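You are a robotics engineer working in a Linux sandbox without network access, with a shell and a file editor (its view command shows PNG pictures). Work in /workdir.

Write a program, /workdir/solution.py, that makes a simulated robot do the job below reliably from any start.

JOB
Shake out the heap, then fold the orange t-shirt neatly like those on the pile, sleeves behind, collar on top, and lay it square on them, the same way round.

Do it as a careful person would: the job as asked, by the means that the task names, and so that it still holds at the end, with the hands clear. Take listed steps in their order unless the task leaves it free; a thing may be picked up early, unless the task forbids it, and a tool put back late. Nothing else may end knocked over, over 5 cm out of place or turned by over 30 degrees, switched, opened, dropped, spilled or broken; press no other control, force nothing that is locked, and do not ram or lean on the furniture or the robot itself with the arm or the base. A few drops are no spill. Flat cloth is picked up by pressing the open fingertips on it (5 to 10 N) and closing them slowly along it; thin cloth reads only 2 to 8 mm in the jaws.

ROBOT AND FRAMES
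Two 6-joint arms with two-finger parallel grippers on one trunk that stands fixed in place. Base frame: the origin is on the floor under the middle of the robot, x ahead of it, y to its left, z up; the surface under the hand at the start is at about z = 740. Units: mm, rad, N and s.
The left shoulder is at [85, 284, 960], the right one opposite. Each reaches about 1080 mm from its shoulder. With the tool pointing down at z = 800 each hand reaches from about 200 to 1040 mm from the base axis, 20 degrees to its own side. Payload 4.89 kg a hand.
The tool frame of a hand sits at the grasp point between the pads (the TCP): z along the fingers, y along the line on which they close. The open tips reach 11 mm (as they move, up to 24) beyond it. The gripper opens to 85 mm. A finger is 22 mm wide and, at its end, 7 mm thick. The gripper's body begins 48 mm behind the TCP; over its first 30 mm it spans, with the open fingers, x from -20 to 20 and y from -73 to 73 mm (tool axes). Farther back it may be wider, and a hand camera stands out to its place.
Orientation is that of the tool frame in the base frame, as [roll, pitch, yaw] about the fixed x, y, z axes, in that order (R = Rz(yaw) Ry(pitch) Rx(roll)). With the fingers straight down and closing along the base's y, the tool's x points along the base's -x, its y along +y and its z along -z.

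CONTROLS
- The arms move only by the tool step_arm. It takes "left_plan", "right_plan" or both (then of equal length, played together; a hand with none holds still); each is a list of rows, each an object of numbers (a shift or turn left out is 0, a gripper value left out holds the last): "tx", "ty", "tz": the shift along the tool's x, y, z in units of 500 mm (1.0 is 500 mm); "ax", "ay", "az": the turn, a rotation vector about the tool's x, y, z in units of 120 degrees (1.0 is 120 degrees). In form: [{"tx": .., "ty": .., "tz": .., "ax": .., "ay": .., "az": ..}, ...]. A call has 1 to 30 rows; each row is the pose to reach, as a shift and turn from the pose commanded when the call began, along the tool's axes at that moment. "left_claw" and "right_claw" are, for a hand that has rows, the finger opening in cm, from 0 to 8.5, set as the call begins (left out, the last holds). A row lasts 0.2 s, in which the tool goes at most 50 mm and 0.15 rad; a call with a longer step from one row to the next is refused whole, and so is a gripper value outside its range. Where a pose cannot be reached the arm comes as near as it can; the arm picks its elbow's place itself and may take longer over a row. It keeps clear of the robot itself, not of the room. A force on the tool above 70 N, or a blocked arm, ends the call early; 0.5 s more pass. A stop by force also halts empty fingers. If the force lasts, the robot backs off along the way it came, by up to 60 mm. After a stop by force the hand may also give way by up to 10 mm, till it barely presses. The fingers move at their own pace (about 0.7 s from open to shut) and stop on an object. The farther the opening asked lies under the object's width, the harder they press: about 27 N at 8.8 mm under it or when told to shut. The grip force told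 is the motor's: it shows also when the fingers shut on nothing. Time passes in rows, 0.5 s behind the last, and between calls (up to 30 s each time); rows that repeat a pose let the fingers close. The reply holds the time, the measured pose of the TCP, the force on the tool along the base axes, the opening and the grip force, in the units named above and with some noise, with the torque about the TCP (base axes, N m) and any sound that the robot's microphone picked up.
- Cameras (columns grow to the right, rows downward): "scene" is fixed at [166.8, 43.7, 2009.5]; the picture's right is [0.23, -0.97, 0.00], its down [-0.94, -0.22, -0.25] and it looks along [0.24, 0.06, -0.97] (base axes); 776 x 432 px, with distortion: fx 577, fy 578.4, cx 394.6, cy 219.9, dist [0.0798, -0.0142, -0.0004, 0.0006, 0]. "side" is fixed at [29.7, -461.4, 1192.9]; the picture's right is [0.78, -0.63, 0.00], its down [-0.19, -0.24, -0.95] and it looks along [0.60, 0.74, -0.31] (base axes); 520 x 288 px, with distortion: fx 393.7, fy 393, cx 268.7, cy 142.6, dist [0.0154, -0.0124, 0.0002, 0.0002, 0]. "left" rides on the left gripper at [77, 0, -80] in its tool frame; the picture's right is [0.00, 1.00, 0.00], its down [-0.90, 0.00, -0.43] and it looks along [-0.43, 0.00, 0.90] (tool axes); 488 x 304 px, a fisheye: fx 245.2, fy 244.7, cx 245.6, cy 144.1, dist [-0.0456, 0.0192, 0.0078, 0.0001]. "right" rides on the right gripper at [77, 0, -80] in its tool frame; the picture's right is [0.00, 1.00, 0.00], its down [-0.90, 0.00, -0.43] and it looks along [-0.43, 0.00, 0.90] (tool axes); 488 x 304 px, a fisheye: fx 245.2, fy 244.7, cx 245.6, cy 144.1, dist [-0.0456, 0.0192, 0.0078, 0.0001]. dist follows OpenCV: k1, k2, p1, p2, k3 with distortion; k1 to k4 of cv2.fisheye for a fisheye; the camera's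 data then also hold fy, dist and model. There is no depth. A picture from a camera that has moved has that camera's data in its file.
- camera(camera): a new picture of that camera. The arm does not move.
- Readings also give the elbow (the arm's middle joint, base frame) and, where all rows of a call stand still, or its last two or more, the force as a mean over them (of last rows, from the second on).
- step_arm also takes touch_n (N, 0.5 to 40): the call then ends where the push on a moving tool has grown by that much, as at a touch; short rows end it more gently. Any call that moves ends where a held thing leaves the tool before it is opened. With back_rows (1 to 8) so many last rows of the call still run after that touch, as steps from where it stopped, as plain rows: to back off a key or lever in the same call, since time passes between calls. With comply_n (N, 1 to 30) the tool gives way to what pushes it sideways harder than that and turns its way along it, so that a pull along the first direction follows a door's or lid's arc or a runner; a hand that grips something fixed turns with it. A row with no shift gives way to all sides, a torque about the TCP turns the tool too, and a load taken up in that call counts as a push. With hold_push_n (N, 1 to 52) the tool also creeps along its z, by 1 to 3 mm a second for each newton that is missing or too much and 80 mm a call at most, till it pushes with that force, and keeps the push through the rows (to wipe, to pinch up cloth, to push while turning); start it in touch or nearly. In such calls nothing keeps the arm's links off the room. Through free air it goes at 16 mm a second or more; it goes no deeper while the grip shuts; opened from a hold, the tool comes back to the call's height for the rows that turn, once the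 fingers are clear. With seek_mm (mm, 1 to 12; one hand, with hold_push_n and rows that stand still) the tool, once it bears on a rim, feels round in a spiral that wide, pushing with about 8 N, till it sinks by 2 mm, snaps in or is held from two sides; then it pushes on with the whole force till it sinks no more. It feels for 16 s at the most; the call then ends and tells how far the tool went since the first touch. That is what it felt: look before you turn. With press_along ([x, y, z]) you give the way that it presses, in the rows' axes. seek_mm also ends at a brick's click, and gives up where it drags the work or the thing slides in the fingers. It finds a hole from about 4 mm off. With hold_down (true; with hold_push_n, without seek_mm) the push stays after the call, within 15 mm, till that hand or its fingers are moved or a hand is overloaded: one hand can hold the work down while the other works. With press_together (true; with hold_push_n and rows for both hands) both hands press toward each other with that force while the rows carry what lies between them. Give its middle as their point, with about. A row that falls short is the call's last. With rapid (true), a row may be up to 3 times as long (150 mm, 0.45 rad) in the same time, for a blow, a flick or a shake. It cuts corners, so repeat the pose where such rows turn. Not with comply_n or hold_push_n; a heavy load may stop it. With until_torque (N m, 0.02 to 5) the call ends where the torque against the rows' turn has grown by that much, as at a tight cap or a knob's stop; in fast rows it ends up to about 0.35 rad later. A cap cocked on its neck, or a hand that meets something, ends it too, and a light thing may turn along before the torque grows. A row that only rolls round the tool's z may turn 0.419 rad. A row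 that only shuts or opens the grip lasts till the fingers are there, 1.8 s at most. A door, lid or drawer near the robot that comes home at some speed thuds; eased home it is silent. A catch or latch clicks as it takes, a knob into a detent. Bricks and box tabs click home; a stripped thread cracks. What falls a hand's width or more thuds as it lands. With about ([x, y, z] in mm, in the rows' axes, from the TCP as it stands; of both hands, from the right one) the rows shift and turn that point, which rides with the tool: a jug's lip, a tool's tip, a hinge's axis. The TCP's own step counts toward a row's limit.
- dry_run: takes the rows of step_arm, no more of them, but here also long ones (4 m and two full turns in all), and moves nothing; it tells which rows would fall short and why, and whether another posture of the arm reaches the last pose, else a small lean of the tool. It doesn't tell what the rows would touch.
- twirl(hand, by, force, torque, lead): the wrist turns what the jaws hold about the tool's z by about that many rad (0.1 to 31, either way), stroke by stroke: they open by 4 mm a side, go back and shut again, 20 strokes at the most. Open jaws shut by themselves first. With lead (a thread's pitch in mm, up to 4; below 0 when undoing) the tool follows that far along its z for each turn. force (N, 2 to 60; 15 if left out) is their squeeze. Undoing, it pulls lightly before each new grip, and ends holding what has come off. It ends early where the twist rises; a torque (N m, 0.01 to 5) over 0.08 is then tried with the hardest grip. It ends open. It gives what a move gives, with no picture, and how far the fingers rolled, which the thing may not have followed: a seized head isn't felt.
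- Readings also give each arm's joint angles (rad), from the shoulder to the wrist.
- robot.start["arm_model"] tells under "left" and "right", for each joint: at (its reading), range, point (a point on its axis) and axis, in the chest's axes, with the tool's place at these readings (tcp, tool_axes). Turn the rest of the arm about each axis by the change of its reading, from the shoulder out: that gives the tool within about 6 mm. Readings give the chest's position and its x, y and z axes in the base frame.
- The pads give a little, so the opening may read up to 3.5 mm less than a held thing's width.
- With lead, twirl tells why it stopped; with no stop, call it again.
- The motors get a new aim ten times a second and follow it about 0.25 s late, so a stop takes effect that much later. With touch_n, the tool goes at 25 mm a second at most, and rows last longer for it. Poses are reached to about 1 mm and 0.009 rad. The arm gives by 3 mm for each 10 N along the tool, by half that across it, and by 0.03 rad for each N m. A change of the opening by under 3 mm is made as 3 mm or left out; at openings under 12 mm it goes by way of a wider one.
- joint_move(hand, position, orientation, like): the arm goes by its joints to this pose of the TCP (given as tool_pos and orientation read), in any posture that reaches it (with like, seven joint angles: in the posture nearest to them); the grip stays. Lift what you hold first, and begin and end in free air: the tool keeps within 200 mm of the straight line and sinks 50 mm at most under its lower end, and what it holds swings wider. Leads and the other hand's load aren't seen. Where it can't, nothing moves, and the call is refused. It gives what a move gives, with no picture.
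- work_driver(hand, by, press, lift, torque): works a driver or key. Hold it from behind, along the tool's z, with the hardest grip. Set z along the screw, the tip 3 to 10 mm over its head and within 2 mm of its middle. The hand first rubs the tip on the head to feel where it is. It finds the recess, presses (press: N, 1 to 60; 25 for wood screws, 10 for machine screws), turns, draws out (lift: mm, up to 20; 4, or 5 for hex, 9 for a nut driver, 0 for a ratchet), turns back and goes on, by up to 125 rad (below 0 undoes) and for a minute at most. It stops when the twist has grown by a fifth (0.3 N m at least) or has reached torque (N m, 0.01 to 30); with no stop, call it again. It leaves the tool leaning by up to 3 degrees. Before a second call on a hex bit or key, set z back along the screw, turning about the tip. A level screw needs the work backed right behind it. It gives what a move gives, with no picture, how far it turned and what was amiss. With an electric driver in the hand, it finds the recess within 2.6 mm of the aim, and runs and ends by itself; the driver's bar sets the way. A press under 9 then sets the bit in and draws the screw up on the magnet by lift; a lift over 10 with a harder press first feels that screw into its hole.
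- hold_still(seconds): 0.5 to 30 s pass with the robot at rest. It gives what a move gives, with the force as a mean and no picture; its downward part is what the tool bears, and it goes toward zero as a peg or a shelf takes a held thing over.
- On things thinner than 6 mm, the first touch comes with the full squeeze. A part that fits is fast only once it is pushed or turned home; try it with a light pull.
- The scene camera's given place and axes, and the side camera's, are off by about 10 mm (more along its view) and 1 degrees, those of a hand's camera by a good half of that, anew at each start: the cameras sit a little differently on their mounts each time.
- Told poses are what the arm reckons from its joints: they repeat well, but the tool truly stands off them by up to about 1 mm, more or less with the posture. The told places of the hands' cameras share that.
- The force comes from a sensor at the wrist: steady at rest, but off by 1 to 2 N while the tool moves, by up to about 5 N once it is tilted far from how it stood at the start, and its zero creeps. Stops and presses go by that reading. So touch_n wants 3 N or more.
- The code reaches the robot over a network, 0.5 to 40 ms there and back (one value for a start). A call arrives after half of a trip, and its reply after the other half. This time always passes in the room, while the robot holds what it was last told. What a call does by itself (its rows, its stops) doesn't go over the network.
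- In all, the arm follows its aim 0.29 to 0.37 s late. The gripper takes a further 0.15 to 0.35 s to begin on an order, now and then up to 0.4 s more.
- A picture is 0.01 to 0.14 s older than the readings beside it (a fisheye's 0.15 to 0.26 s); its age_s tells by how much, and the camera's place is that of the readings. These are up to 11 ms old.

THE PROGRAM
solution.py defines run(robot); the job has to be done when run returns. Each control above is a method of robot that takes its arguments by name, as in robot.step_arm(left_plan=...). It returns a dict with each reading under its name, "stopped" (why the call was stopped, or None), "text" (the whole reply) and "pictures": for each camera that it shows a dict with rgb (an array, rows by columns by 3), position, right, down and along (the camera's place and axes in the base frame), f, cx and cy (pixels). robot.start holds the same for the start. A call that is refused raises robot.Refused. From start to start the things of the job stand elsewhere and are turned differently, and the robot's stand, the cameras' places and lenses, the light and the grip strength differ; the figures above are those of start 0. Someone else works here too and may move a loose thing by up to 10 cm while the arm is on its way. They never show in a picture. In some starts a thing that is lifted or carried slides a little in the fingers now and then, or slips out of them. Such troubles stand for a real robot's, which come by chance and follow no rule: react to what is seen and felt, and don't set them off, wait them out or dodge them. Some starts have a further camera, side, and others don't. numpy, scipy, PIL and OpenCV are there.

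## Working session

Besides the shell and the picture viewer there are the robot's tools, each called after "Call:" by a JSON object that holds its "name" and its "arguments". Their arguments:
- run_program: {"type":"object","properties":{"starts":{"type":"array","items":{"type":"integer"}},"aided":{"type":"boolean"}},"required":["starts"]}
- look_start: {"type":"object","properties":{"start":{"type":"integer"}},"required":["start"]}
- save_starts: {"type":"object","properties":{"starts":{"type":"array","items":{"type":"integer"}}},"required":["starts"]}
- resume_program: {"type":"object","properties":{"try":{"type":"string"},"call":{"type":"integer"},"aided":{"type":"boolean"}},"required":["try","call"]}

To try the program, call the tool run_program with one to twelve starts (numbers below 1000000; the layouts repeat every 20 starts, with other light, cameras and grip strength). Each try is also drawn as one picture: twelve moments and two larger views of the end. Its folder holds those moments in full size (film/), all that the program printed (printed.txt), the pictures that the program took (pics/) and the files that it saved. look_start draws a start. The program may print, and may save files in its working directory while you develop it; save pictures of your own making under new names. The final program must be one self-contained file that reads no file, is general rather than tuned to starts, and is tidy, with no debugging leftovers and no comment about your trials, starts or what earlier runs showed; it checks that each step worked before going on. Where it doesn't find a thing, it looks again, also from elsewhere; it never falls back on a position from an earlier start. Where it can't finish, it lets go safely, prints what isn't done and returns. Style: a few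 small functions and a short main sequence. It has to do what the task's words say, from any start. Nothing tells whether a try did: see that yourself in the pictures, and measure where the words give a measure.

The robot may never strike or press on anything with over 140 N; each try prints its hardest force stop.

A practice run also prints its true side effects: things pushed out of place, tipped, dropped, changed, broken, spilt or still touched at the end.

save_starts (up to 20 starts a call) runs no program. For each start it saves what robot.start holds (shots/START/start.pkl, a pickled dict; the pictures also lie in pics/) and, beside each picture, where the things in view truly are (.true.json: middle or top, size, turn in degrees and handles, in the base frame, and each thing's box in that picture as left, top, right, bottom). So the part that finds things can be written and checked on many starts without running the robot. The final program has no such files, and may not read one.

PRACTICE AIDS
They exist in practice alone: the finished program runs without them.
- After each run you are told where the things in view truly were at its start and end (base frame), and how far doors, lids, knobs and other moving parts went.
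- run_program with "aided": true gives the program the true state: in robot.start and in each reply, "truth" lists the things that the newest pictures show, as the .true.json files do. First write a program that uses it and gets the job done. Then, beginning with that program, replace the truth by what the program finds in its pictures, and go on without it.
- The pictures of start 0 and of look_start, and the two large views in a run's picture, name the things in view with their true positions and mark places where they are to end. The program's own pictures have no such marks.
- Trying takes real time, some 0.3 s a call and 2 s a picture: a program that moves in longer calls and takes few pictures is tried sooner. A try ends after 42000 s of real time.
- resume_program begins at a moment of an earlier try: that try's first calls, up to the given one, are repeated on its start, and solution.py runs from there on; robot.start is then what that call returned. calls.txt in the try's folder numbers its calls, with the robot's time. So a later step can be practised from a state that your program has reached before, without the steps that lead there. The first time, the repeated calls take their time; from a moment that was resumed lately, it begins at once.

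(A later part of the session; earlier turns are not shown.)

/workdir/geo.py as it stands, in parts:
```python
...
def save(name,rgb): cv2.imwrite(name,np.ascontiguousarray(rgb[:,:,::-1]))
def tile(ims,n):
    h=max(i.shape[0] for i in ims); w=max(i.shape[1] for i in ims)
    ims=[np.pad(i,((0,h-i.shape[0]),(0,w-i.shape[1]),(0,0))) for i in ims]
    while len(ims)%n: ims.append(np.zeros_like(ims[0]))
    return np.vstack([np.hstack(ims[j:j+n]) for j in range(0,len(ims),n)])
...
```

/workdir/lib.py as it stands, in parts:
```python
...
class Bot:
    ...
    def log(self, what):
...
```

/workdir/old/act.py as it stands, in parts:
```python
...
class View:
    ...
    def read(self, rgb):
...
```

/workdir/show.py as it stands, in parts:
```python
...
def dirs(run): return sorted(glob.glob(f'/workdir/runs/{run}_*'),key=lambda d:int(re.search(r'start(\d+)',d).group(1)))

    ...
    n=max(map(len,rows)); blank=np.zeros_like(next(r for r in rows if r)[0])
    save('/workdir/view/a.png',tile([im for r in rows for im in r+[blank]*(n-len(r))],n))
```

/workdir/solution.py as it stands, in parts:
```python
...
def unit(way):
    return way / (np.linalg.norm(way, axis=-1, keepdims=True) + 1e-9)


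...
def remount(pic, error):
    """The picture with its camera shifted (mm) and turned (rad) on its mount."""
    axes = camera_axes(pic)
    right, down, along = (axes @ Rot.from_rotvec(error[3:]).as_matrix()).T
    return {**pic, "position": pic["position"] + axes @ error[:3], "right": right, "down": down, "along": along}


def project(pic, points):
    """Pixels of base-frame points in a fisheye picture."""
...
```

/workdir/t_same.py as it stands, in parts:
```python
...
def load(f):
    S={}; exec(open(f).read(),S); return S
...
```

View /workdir/runs/034_start138/film.png

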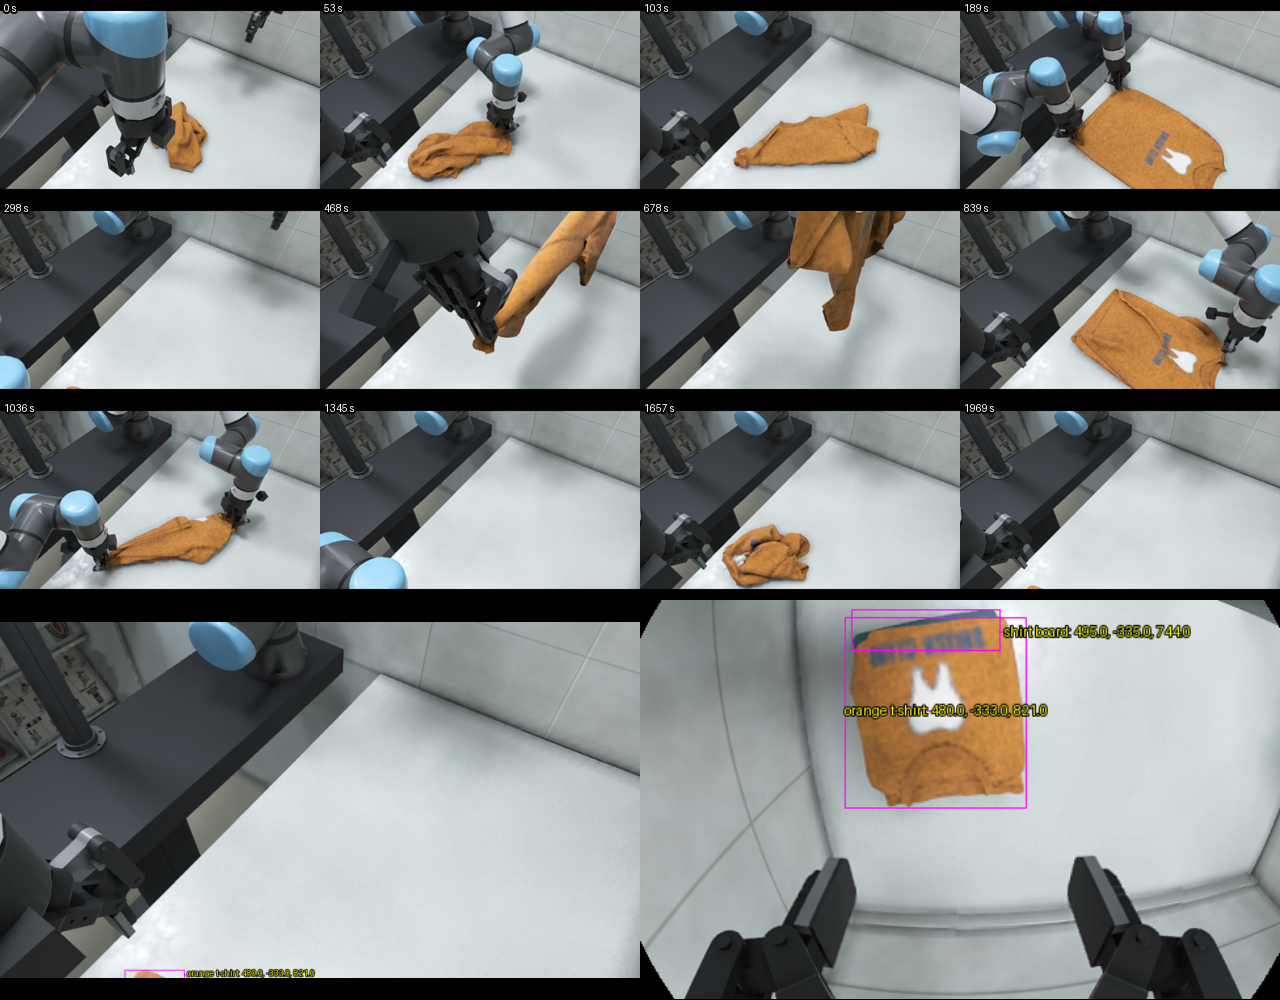

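```bash
cd /workdir; cat > t_dur.py <<'EOF'
import sys,glob,os,re,collections
d=sys.argv[1]
C=[(int(l.split()[0]),float(l.split()[1]),l.split()[3]) for l in open(d+'/calls.txt')]
pn=sorted(int(os.path.basename(f).split('_')[0]) for f in glob.glob(d+'/pics/*_right.json'))[1:]
cams=[k for k,c in enumerate(C) if c[2]=='camera']; assert len(cams)==len(pn)
tag={int(re.search(r'call(\d+)',l).group(1)):l.split()[3] for l in open(d+'/log.txt') if l.startswith('VIEW')}
G=collections.defaultdict(list)
for a,b,p,q in zip(cams,cams[1:],pn,pn[1:]):
    if b-a>2: G[tag.get(p,'other')].append(f"{C[a][0]:5d} x{q-p-(b-a)} "+' '.join('%4.1f'%(C[k][1]-C[k-1][1]) for k in range(a+1,b)))
for t,v in G.items(): print(t); print('\n'.join(v))
EOF
python t_dur.py runs/034_start138
```

```text
lift_heap
   26 x3  1.7  2.2  1.6  5.6  2.1  2.4  3.6  1.9  0.8  2.1
  211 x1  1.7  2.1  1.6  1.2  2.1  2.4  3.6  2.1  0.8  2.8
  252 x1  1.7  2.0  1.6  2.4  3.0  2.4  3.5  1.2  0.8  2.8
  779 x0  2.4  2.0  1.6  1.4  2.1  2.4  3.6  1.2  0.7  2.0
  950 x0  1.6  2.0  1.6  2.4  2.5  2.4  3.6  2.2  0.8  2.8
hang_by_left_end
   39 x3  2.4  2.3  1.0  1.0  2.1  2.0  2.4  3.6  1.2  0.8  2.8
   53 x4  2.5  2.3  1.0  1.0  5.6  2.8  3.2  4.4  2.2  0.8  2.0
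  224 x1  1.7  2.6  1.0  1.0  5.6  2.1  2.4  3.7  1.2  0.8  2.1
  238 x1  2.5  2.6  0.9  1.0  2.0  2.0  2.4  3.6  1.4  0.9  3.0
  265 x1  1.6  2.2  1.0  1.0  5.5  2.0  2.4  3.8  1.1  0.8  2.2
  310 x1  1.8  2.6  1.0  1.0  5.5  2.8  3.3  3.7  1.4  0.8  2.1
  375 x1  2.5  2.2  1.0  0.9  5.6  2.2  2.5  3.7  1.4  0.8  2.1
  423 x0  1.8  2.8  1.0  1.0  5.6  2.0  2.4  3.6  1.2  0.7  2.8
  570 x0  2.5  2.6  1.0  1.0  5.6  2.0  2.4  4.4  2.2  0.8  2.0
  792 x0  1.7  2.4  1.0  1.0  1.2  2.0  2.3  3.6  1.2  0.8  2.1
  963 x1  2.4  2.8  1.0  1.0  5.6  2.1  2.4  3.6  1.4  0.8  2.1
  977 x0  2.4  2.3  1.0  1.0  1.4  2.1  2.3  3.6  1.2  0.8  2.1
spread_by_ends
   67 x5  1.8  2.0  1.9  2.0  1.0  5.6  1.9  2.6  0.8  2.4  3.3  1.4  0.9  1.8
  279 x1  2.4  2.6  2.2  1.0  1.0  5.6  2.6  2.1  1.6  2.4  2.9  1.2  0.8  1.8
  324 x1  1.8  1.8  2.8  1.1  1.0  5.6  2.1  2.3  0.8  2.4  3.5  1.4  0.7  1.8
  437 x1  1.8  2.0  2.0  1.1  1.0  1.1  2.0  2.1  0.7  2.4  3.6  2.2  0.8  1.8
  584 x1  1.9  1.8  2.2  1.3  1.0  5.6  1.8  2.2  0.8  2.4  2.9  1.2  1.0  1.8
  615 x1  1.8  1.8  2.6  1.1  1.0  2.1  2.7  2.3  1.6  2.4  2.8  1.4  0.8  1.8
  806 x1  2.6  2.6  2.7  1.1  1.0  5.6  1.9  2.8  0.8  2.4  2.8  1.4  1.6  1.9
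  991 x0  2.4  1.8  2.3  1.1  1.0  5.6  2.6  2.9  0.8  2.4  2.9  1.4  0.9  1.9
lay_by_shoulders
   84 x3  1.6  1.8  2.0  0.9  1.0  5.6  2.2  1.1  0.8  2.4  4.2  1.4  0.8  2.6
  341 x1  2.5  2.7  1.9  1.1  1.0  5.6  2.3  1.8  0.8  2.4  2.8  4.0  2.2  0.9  1.8  2.5  1.8
  389 x1  1.9  2.0  1.7  1.0  1.0  5.6  3.0  1.4  0.8  2.4  2.8  3.2  2.2  1.0  1.7  2.6  1.7
  454 x1  2.4  1.8  3.0  1.1  1.0  1.4  3.0  1.2  0.8  2.4  4.2  2.0  1.6  2.6
  488 x1  2.3  2.1  2.1  1.2  1.0  5.6  3.0  1.3  0.7  2.4  4.2  2.2  1.6  2.6
  522 x1  2.3  2.8  2.1  1.8  1.0  5.6  3.0  1.4  0.7  2.4  4.2  2.2  1.6  2.7
  632 x1  2.5  3.2  2.1  1.2  1.0  5.5  2.3  1.2  0.8  2.4  2.8  3.2  1.3  1.7  1.9  3.2  1.6
  669 x1  1.6  2.0  2.6  1.1  1.0  5.6  2.2  1.2  0.8  2.4  4.2  1.4  1.6  2.6
  823 x0  1.5  1.6  3.0  1.1  1.0  1.4  2.5  1.2  0.8  2.4  4.2  1.1  0.8  2.0
 1008 x1  2.5  2.4  2.0  1.0  1.0  2.3  3.1  1.3  0.7  2.4  4.3  2.2  0.8  1.9
 1042 x0  1.7  2.0  2.8  1.8  1.0  2.0  3.0  1.2  0.8  2.4  4.2  1.4  1.6  2.6
lay_by_hem
  101 x3  2.4  1.7  2.6  1.2  1.0  5.6  3.0  1.4  0.7  3.3  4.3  1.2  1.6  2.4
  471 x0  2.4  2.8  1.8  1.8  1.0  5.5  2.4  1.2  0.8  2.4  4.4  1.2  0.8  1.7
  505 x1  2.4  2.8  3.2  0.9  1.0  5.6  2.3  1.4  0.8  2.4  4.4  1.5  1.6  2.5
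  539 x0  2.3  2.0  1.8  1.8  1.0  5.5  2.3  1.4  0.8  2.4  4.1  1.6  1.6  1.6
  652 x0  2.3  2.4  3.0  1.0  1.0  5.5  2.4  1.5  0.8  2.4  4.2  1.6  1.6  1.7
  840 x0  2.3  1.8  2.6  1.0  1.0  1.4  3.0  1.3  0.8  2.4  4.2  2.2  1.6  2.4
 1025 x0  1.5  1.8  2.0  1.0  0.9  2.6  2.4  1.7  1.0  2.4  5.0  1.7  0.8  2.4
 1059 x1  2.4  2.8  1.7  1.0  1.0  2.6  2.2  2.1  0.8  2.4  4.3  1.1  0.8  1.8
fold_in_half
  118 x2  2.3  2.4  1.9  1.8  1.0  5.6  2.6  3.0  1.2  0.8  2.1
  686 x0  2.3  2.2  3.0  1.8  1.0  5.6  2.5  3.8  1.4  0.8  2.0
  857 x1  2.3  2.0  3.2  1.0  0.9  5.6  2.6  3.0  1.4  1.6  2.8
 1076 x0  1.7  1.9  2.4  1.0  1.0  5.5  2.6  3.0  1.4  0.8  2.0
fold_onto_pile
  132 x1  2.9  1.9  0.8  1.5  1.8  0.8  0.9  1.6
  700 x0  3.2  1.8  0.8  1.5  1.7  0.8  1.0  1.6
  871 x0  2.8  1.8  0.8  1.4  1.8  0.8  0.9  1.6
 1090 x0  3.5  1.8  0.8  1.4  1.8  0.8  1.1  1.7
other
  141 x5  0.9  2.2  1.9  1.1  1.0  5.6  2.6  4.2  2.6  1.1  0.8  2.1  1.9  2.4  1.4  0.8  1.4  1.3  0.8  1.4  1.4  0.8  1.7  1.4  0.8  1.4  1.4  0.8  1.3  1.3  0.8  1.4  1.2  0.8  1.2  1.3  0.8  1.2  1.4  0.8  1.3  1.3  0.8  0.9  2.2
  197 x1  2.0  3.1  1.0  1.4  1.4  0.9  3.4  1.8  1.6  0.8  1.9
  709 x1  0.8  2.2  1.8  1.0  0.9  5.6  2.4  4.2  2.6  2.2  1.7  2.1  1.8  2.4  1.3  0.8  2.2  1.3  0.8  1.4  1.3  0.8  1.8  1.4  0.8  1.3  1.4  0.7  1.4  1.3  0.8  1.5  1.3  0.8  1.3  1.3  0.8  1.2  1.4  0.8  1.2  1.2  0.8  1.0  2.1
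  765 x1  1.8  3.2  1.0  5.6  1.6  0.9  3.4  1.8  1.4  0.8  1.4
  880 x1  1.6  3.0  1.8  1.0  1.0  5.6  2.4  4.2  2.6  1.4  1.6  2.0  1.9  2.6  1.3  0.8  2.2  1.2  0.8  1.4  1.3  0.8  1.7  1.4  0.8  2.2  1.4  0.8  1.2  1.3  0.8  1.6  1.3  0.8  1.2  1.3  0.8  1.2  1.3  0.8  1.1  1.4  0.7  1.0  2.0
  936 x0  2.0  3.2  1.0  2.4  1.5  1.0  4.2  1.9  2.2  0.8  2.0
 1099 x1  0.8  2.2  1.7  1.1  1.0  5.6  2.4  4.2  2.6  1.6  1.6  2.1  1.8  2.4  1.3  0.8  1.4  1.3  0.8  2.2  1.4  0.8  1.6  1.5  0.7  2.2  1.4  0.8  2.0  1.4  0.8  1.4  1.2  0.8  1.3  1.3  0.7  1.4  1.4  0.8  1.1  1.3  0.8  1.8  2.8
hang_by_far_corner
  296 x1  1.9  2.4  1.0  0.9  5.6  2.0  2.4  4.4  2.0  0.8  2.1
  361 x1  1.8  2.6  1.0  1.0  5.5  2.8  3.2  3.6  1.2  0.8  2.1
  409 x1  1.6  2.6  0.9  1.0  5.6  2.0  2.4  3.6  1.6  0.9  2.0
  556 x1  2.3  2.7  1.0  1.0  5.6  2.8  2.4  3.6  2.0  0.8  1.9
  601 x0  2.6  2.4  0.9  1.0  5.6  2.0  2.4  3.6  1.4  0.8  2.7
```

```bash
cd /workdir; cat > t_obl.py <<'EOF'
from show import *
import json,glob,os
from PIL import Image
TR={l.split()[0]:list(map(float,l.split()[1:])) for l in open('truth_034.txt')}
ims=[]
for d in dirs('034'):
    s=d.split('start')[1]
    fs=sorted(glob.glob(d+'/pics/*_right.json'),key=lambda f:int(os.path.basename(f).split('_')[0]))
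    f=fs[-3]; p=json.load(open(f)); rgb=np.array(Image.open(f[:-4]+'png').convert('RGB'))
    c=np.array([*TR[s][:2],805.]); z=unit(c-p['position']); x=unit(np.cross(z,[0,0,1])); y=np.cross(z,x)
    b,a=np.mgrid[-130:130:1.,-170:170:1.]
    im=cv2.remap(rgb,project(p,c+a[...,None]*x+b[...,None]*y).astype(np.float32),None,cv2.INTER_CUBIC)
    cv2.putText(im,s,(4,14),0,.5,(255,0,255),1); ims.append(im)
save('view/a.png',tile(ims,4))
EOF
python t_obl.py; md5sum solution.py old/v034/solution.py runs/034_start147/solution.py; grep -n "open(\|DEBUG\|truth" solution.py; python -c "import ast;ast.parse(open('solution.py').read());print('ok')"
```

```text
c9fc5a2799d3fb2f949d7f1b0f9e207d  solution.py
c9fc5a2799d3fb2f949d7f1b0f9e207d  old/v034/solution.py
c9fc5a2799d3fb2f949d7f1b0f9e207d  runs/034_start147/solution.py
ok
```

View /workdir/view/a.png

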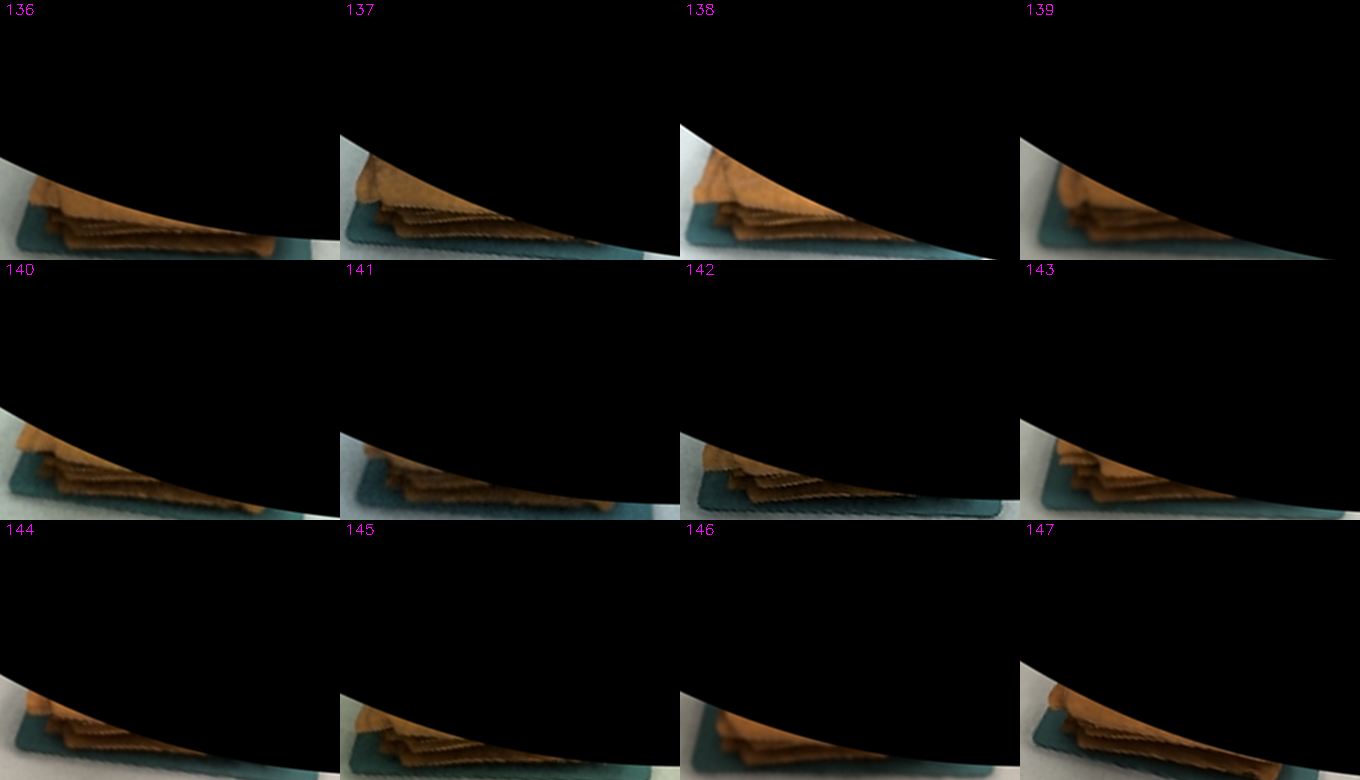

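```bash
cd /workdir; sed -i 's/f=fs\[-3\]/f=fs[-5]/' t_obl.py; python t_obl.py
```

```text
(no output)
```

View /workdir/view/a.png

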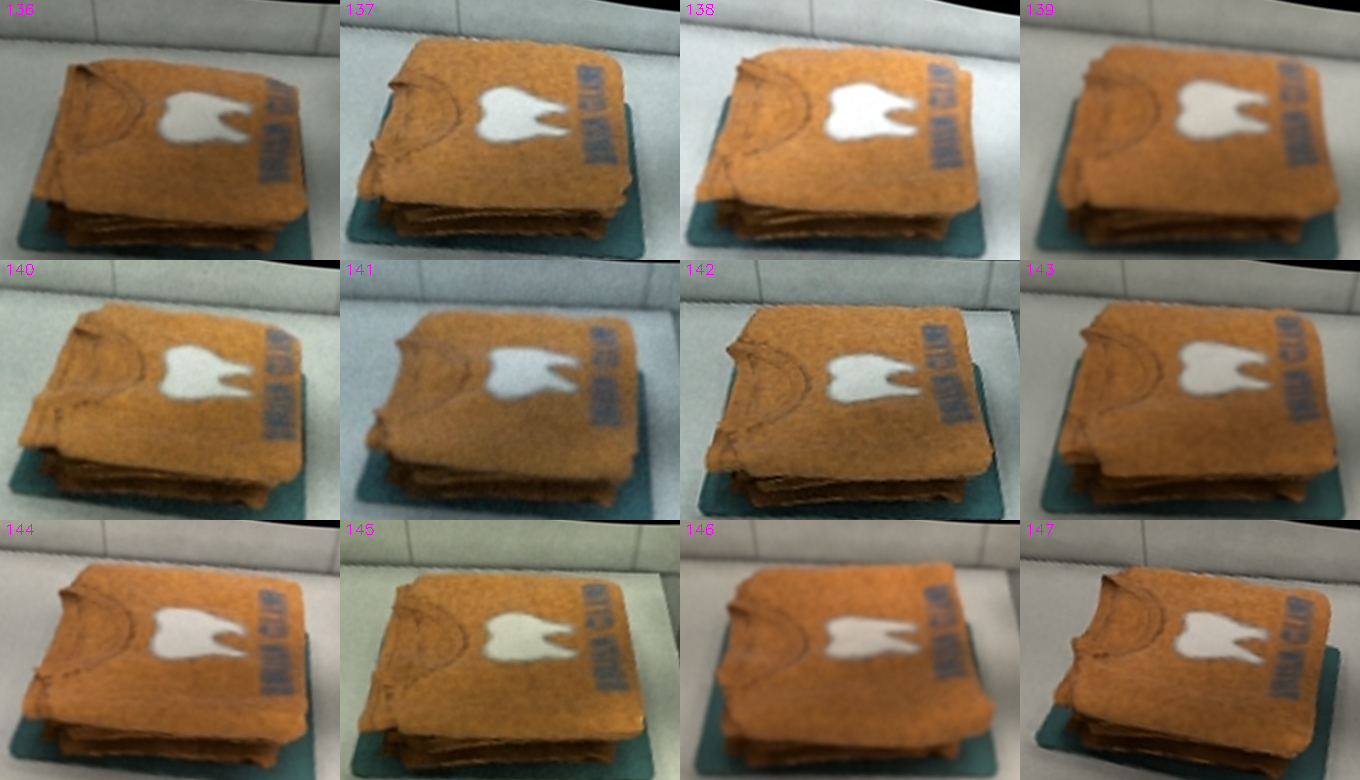

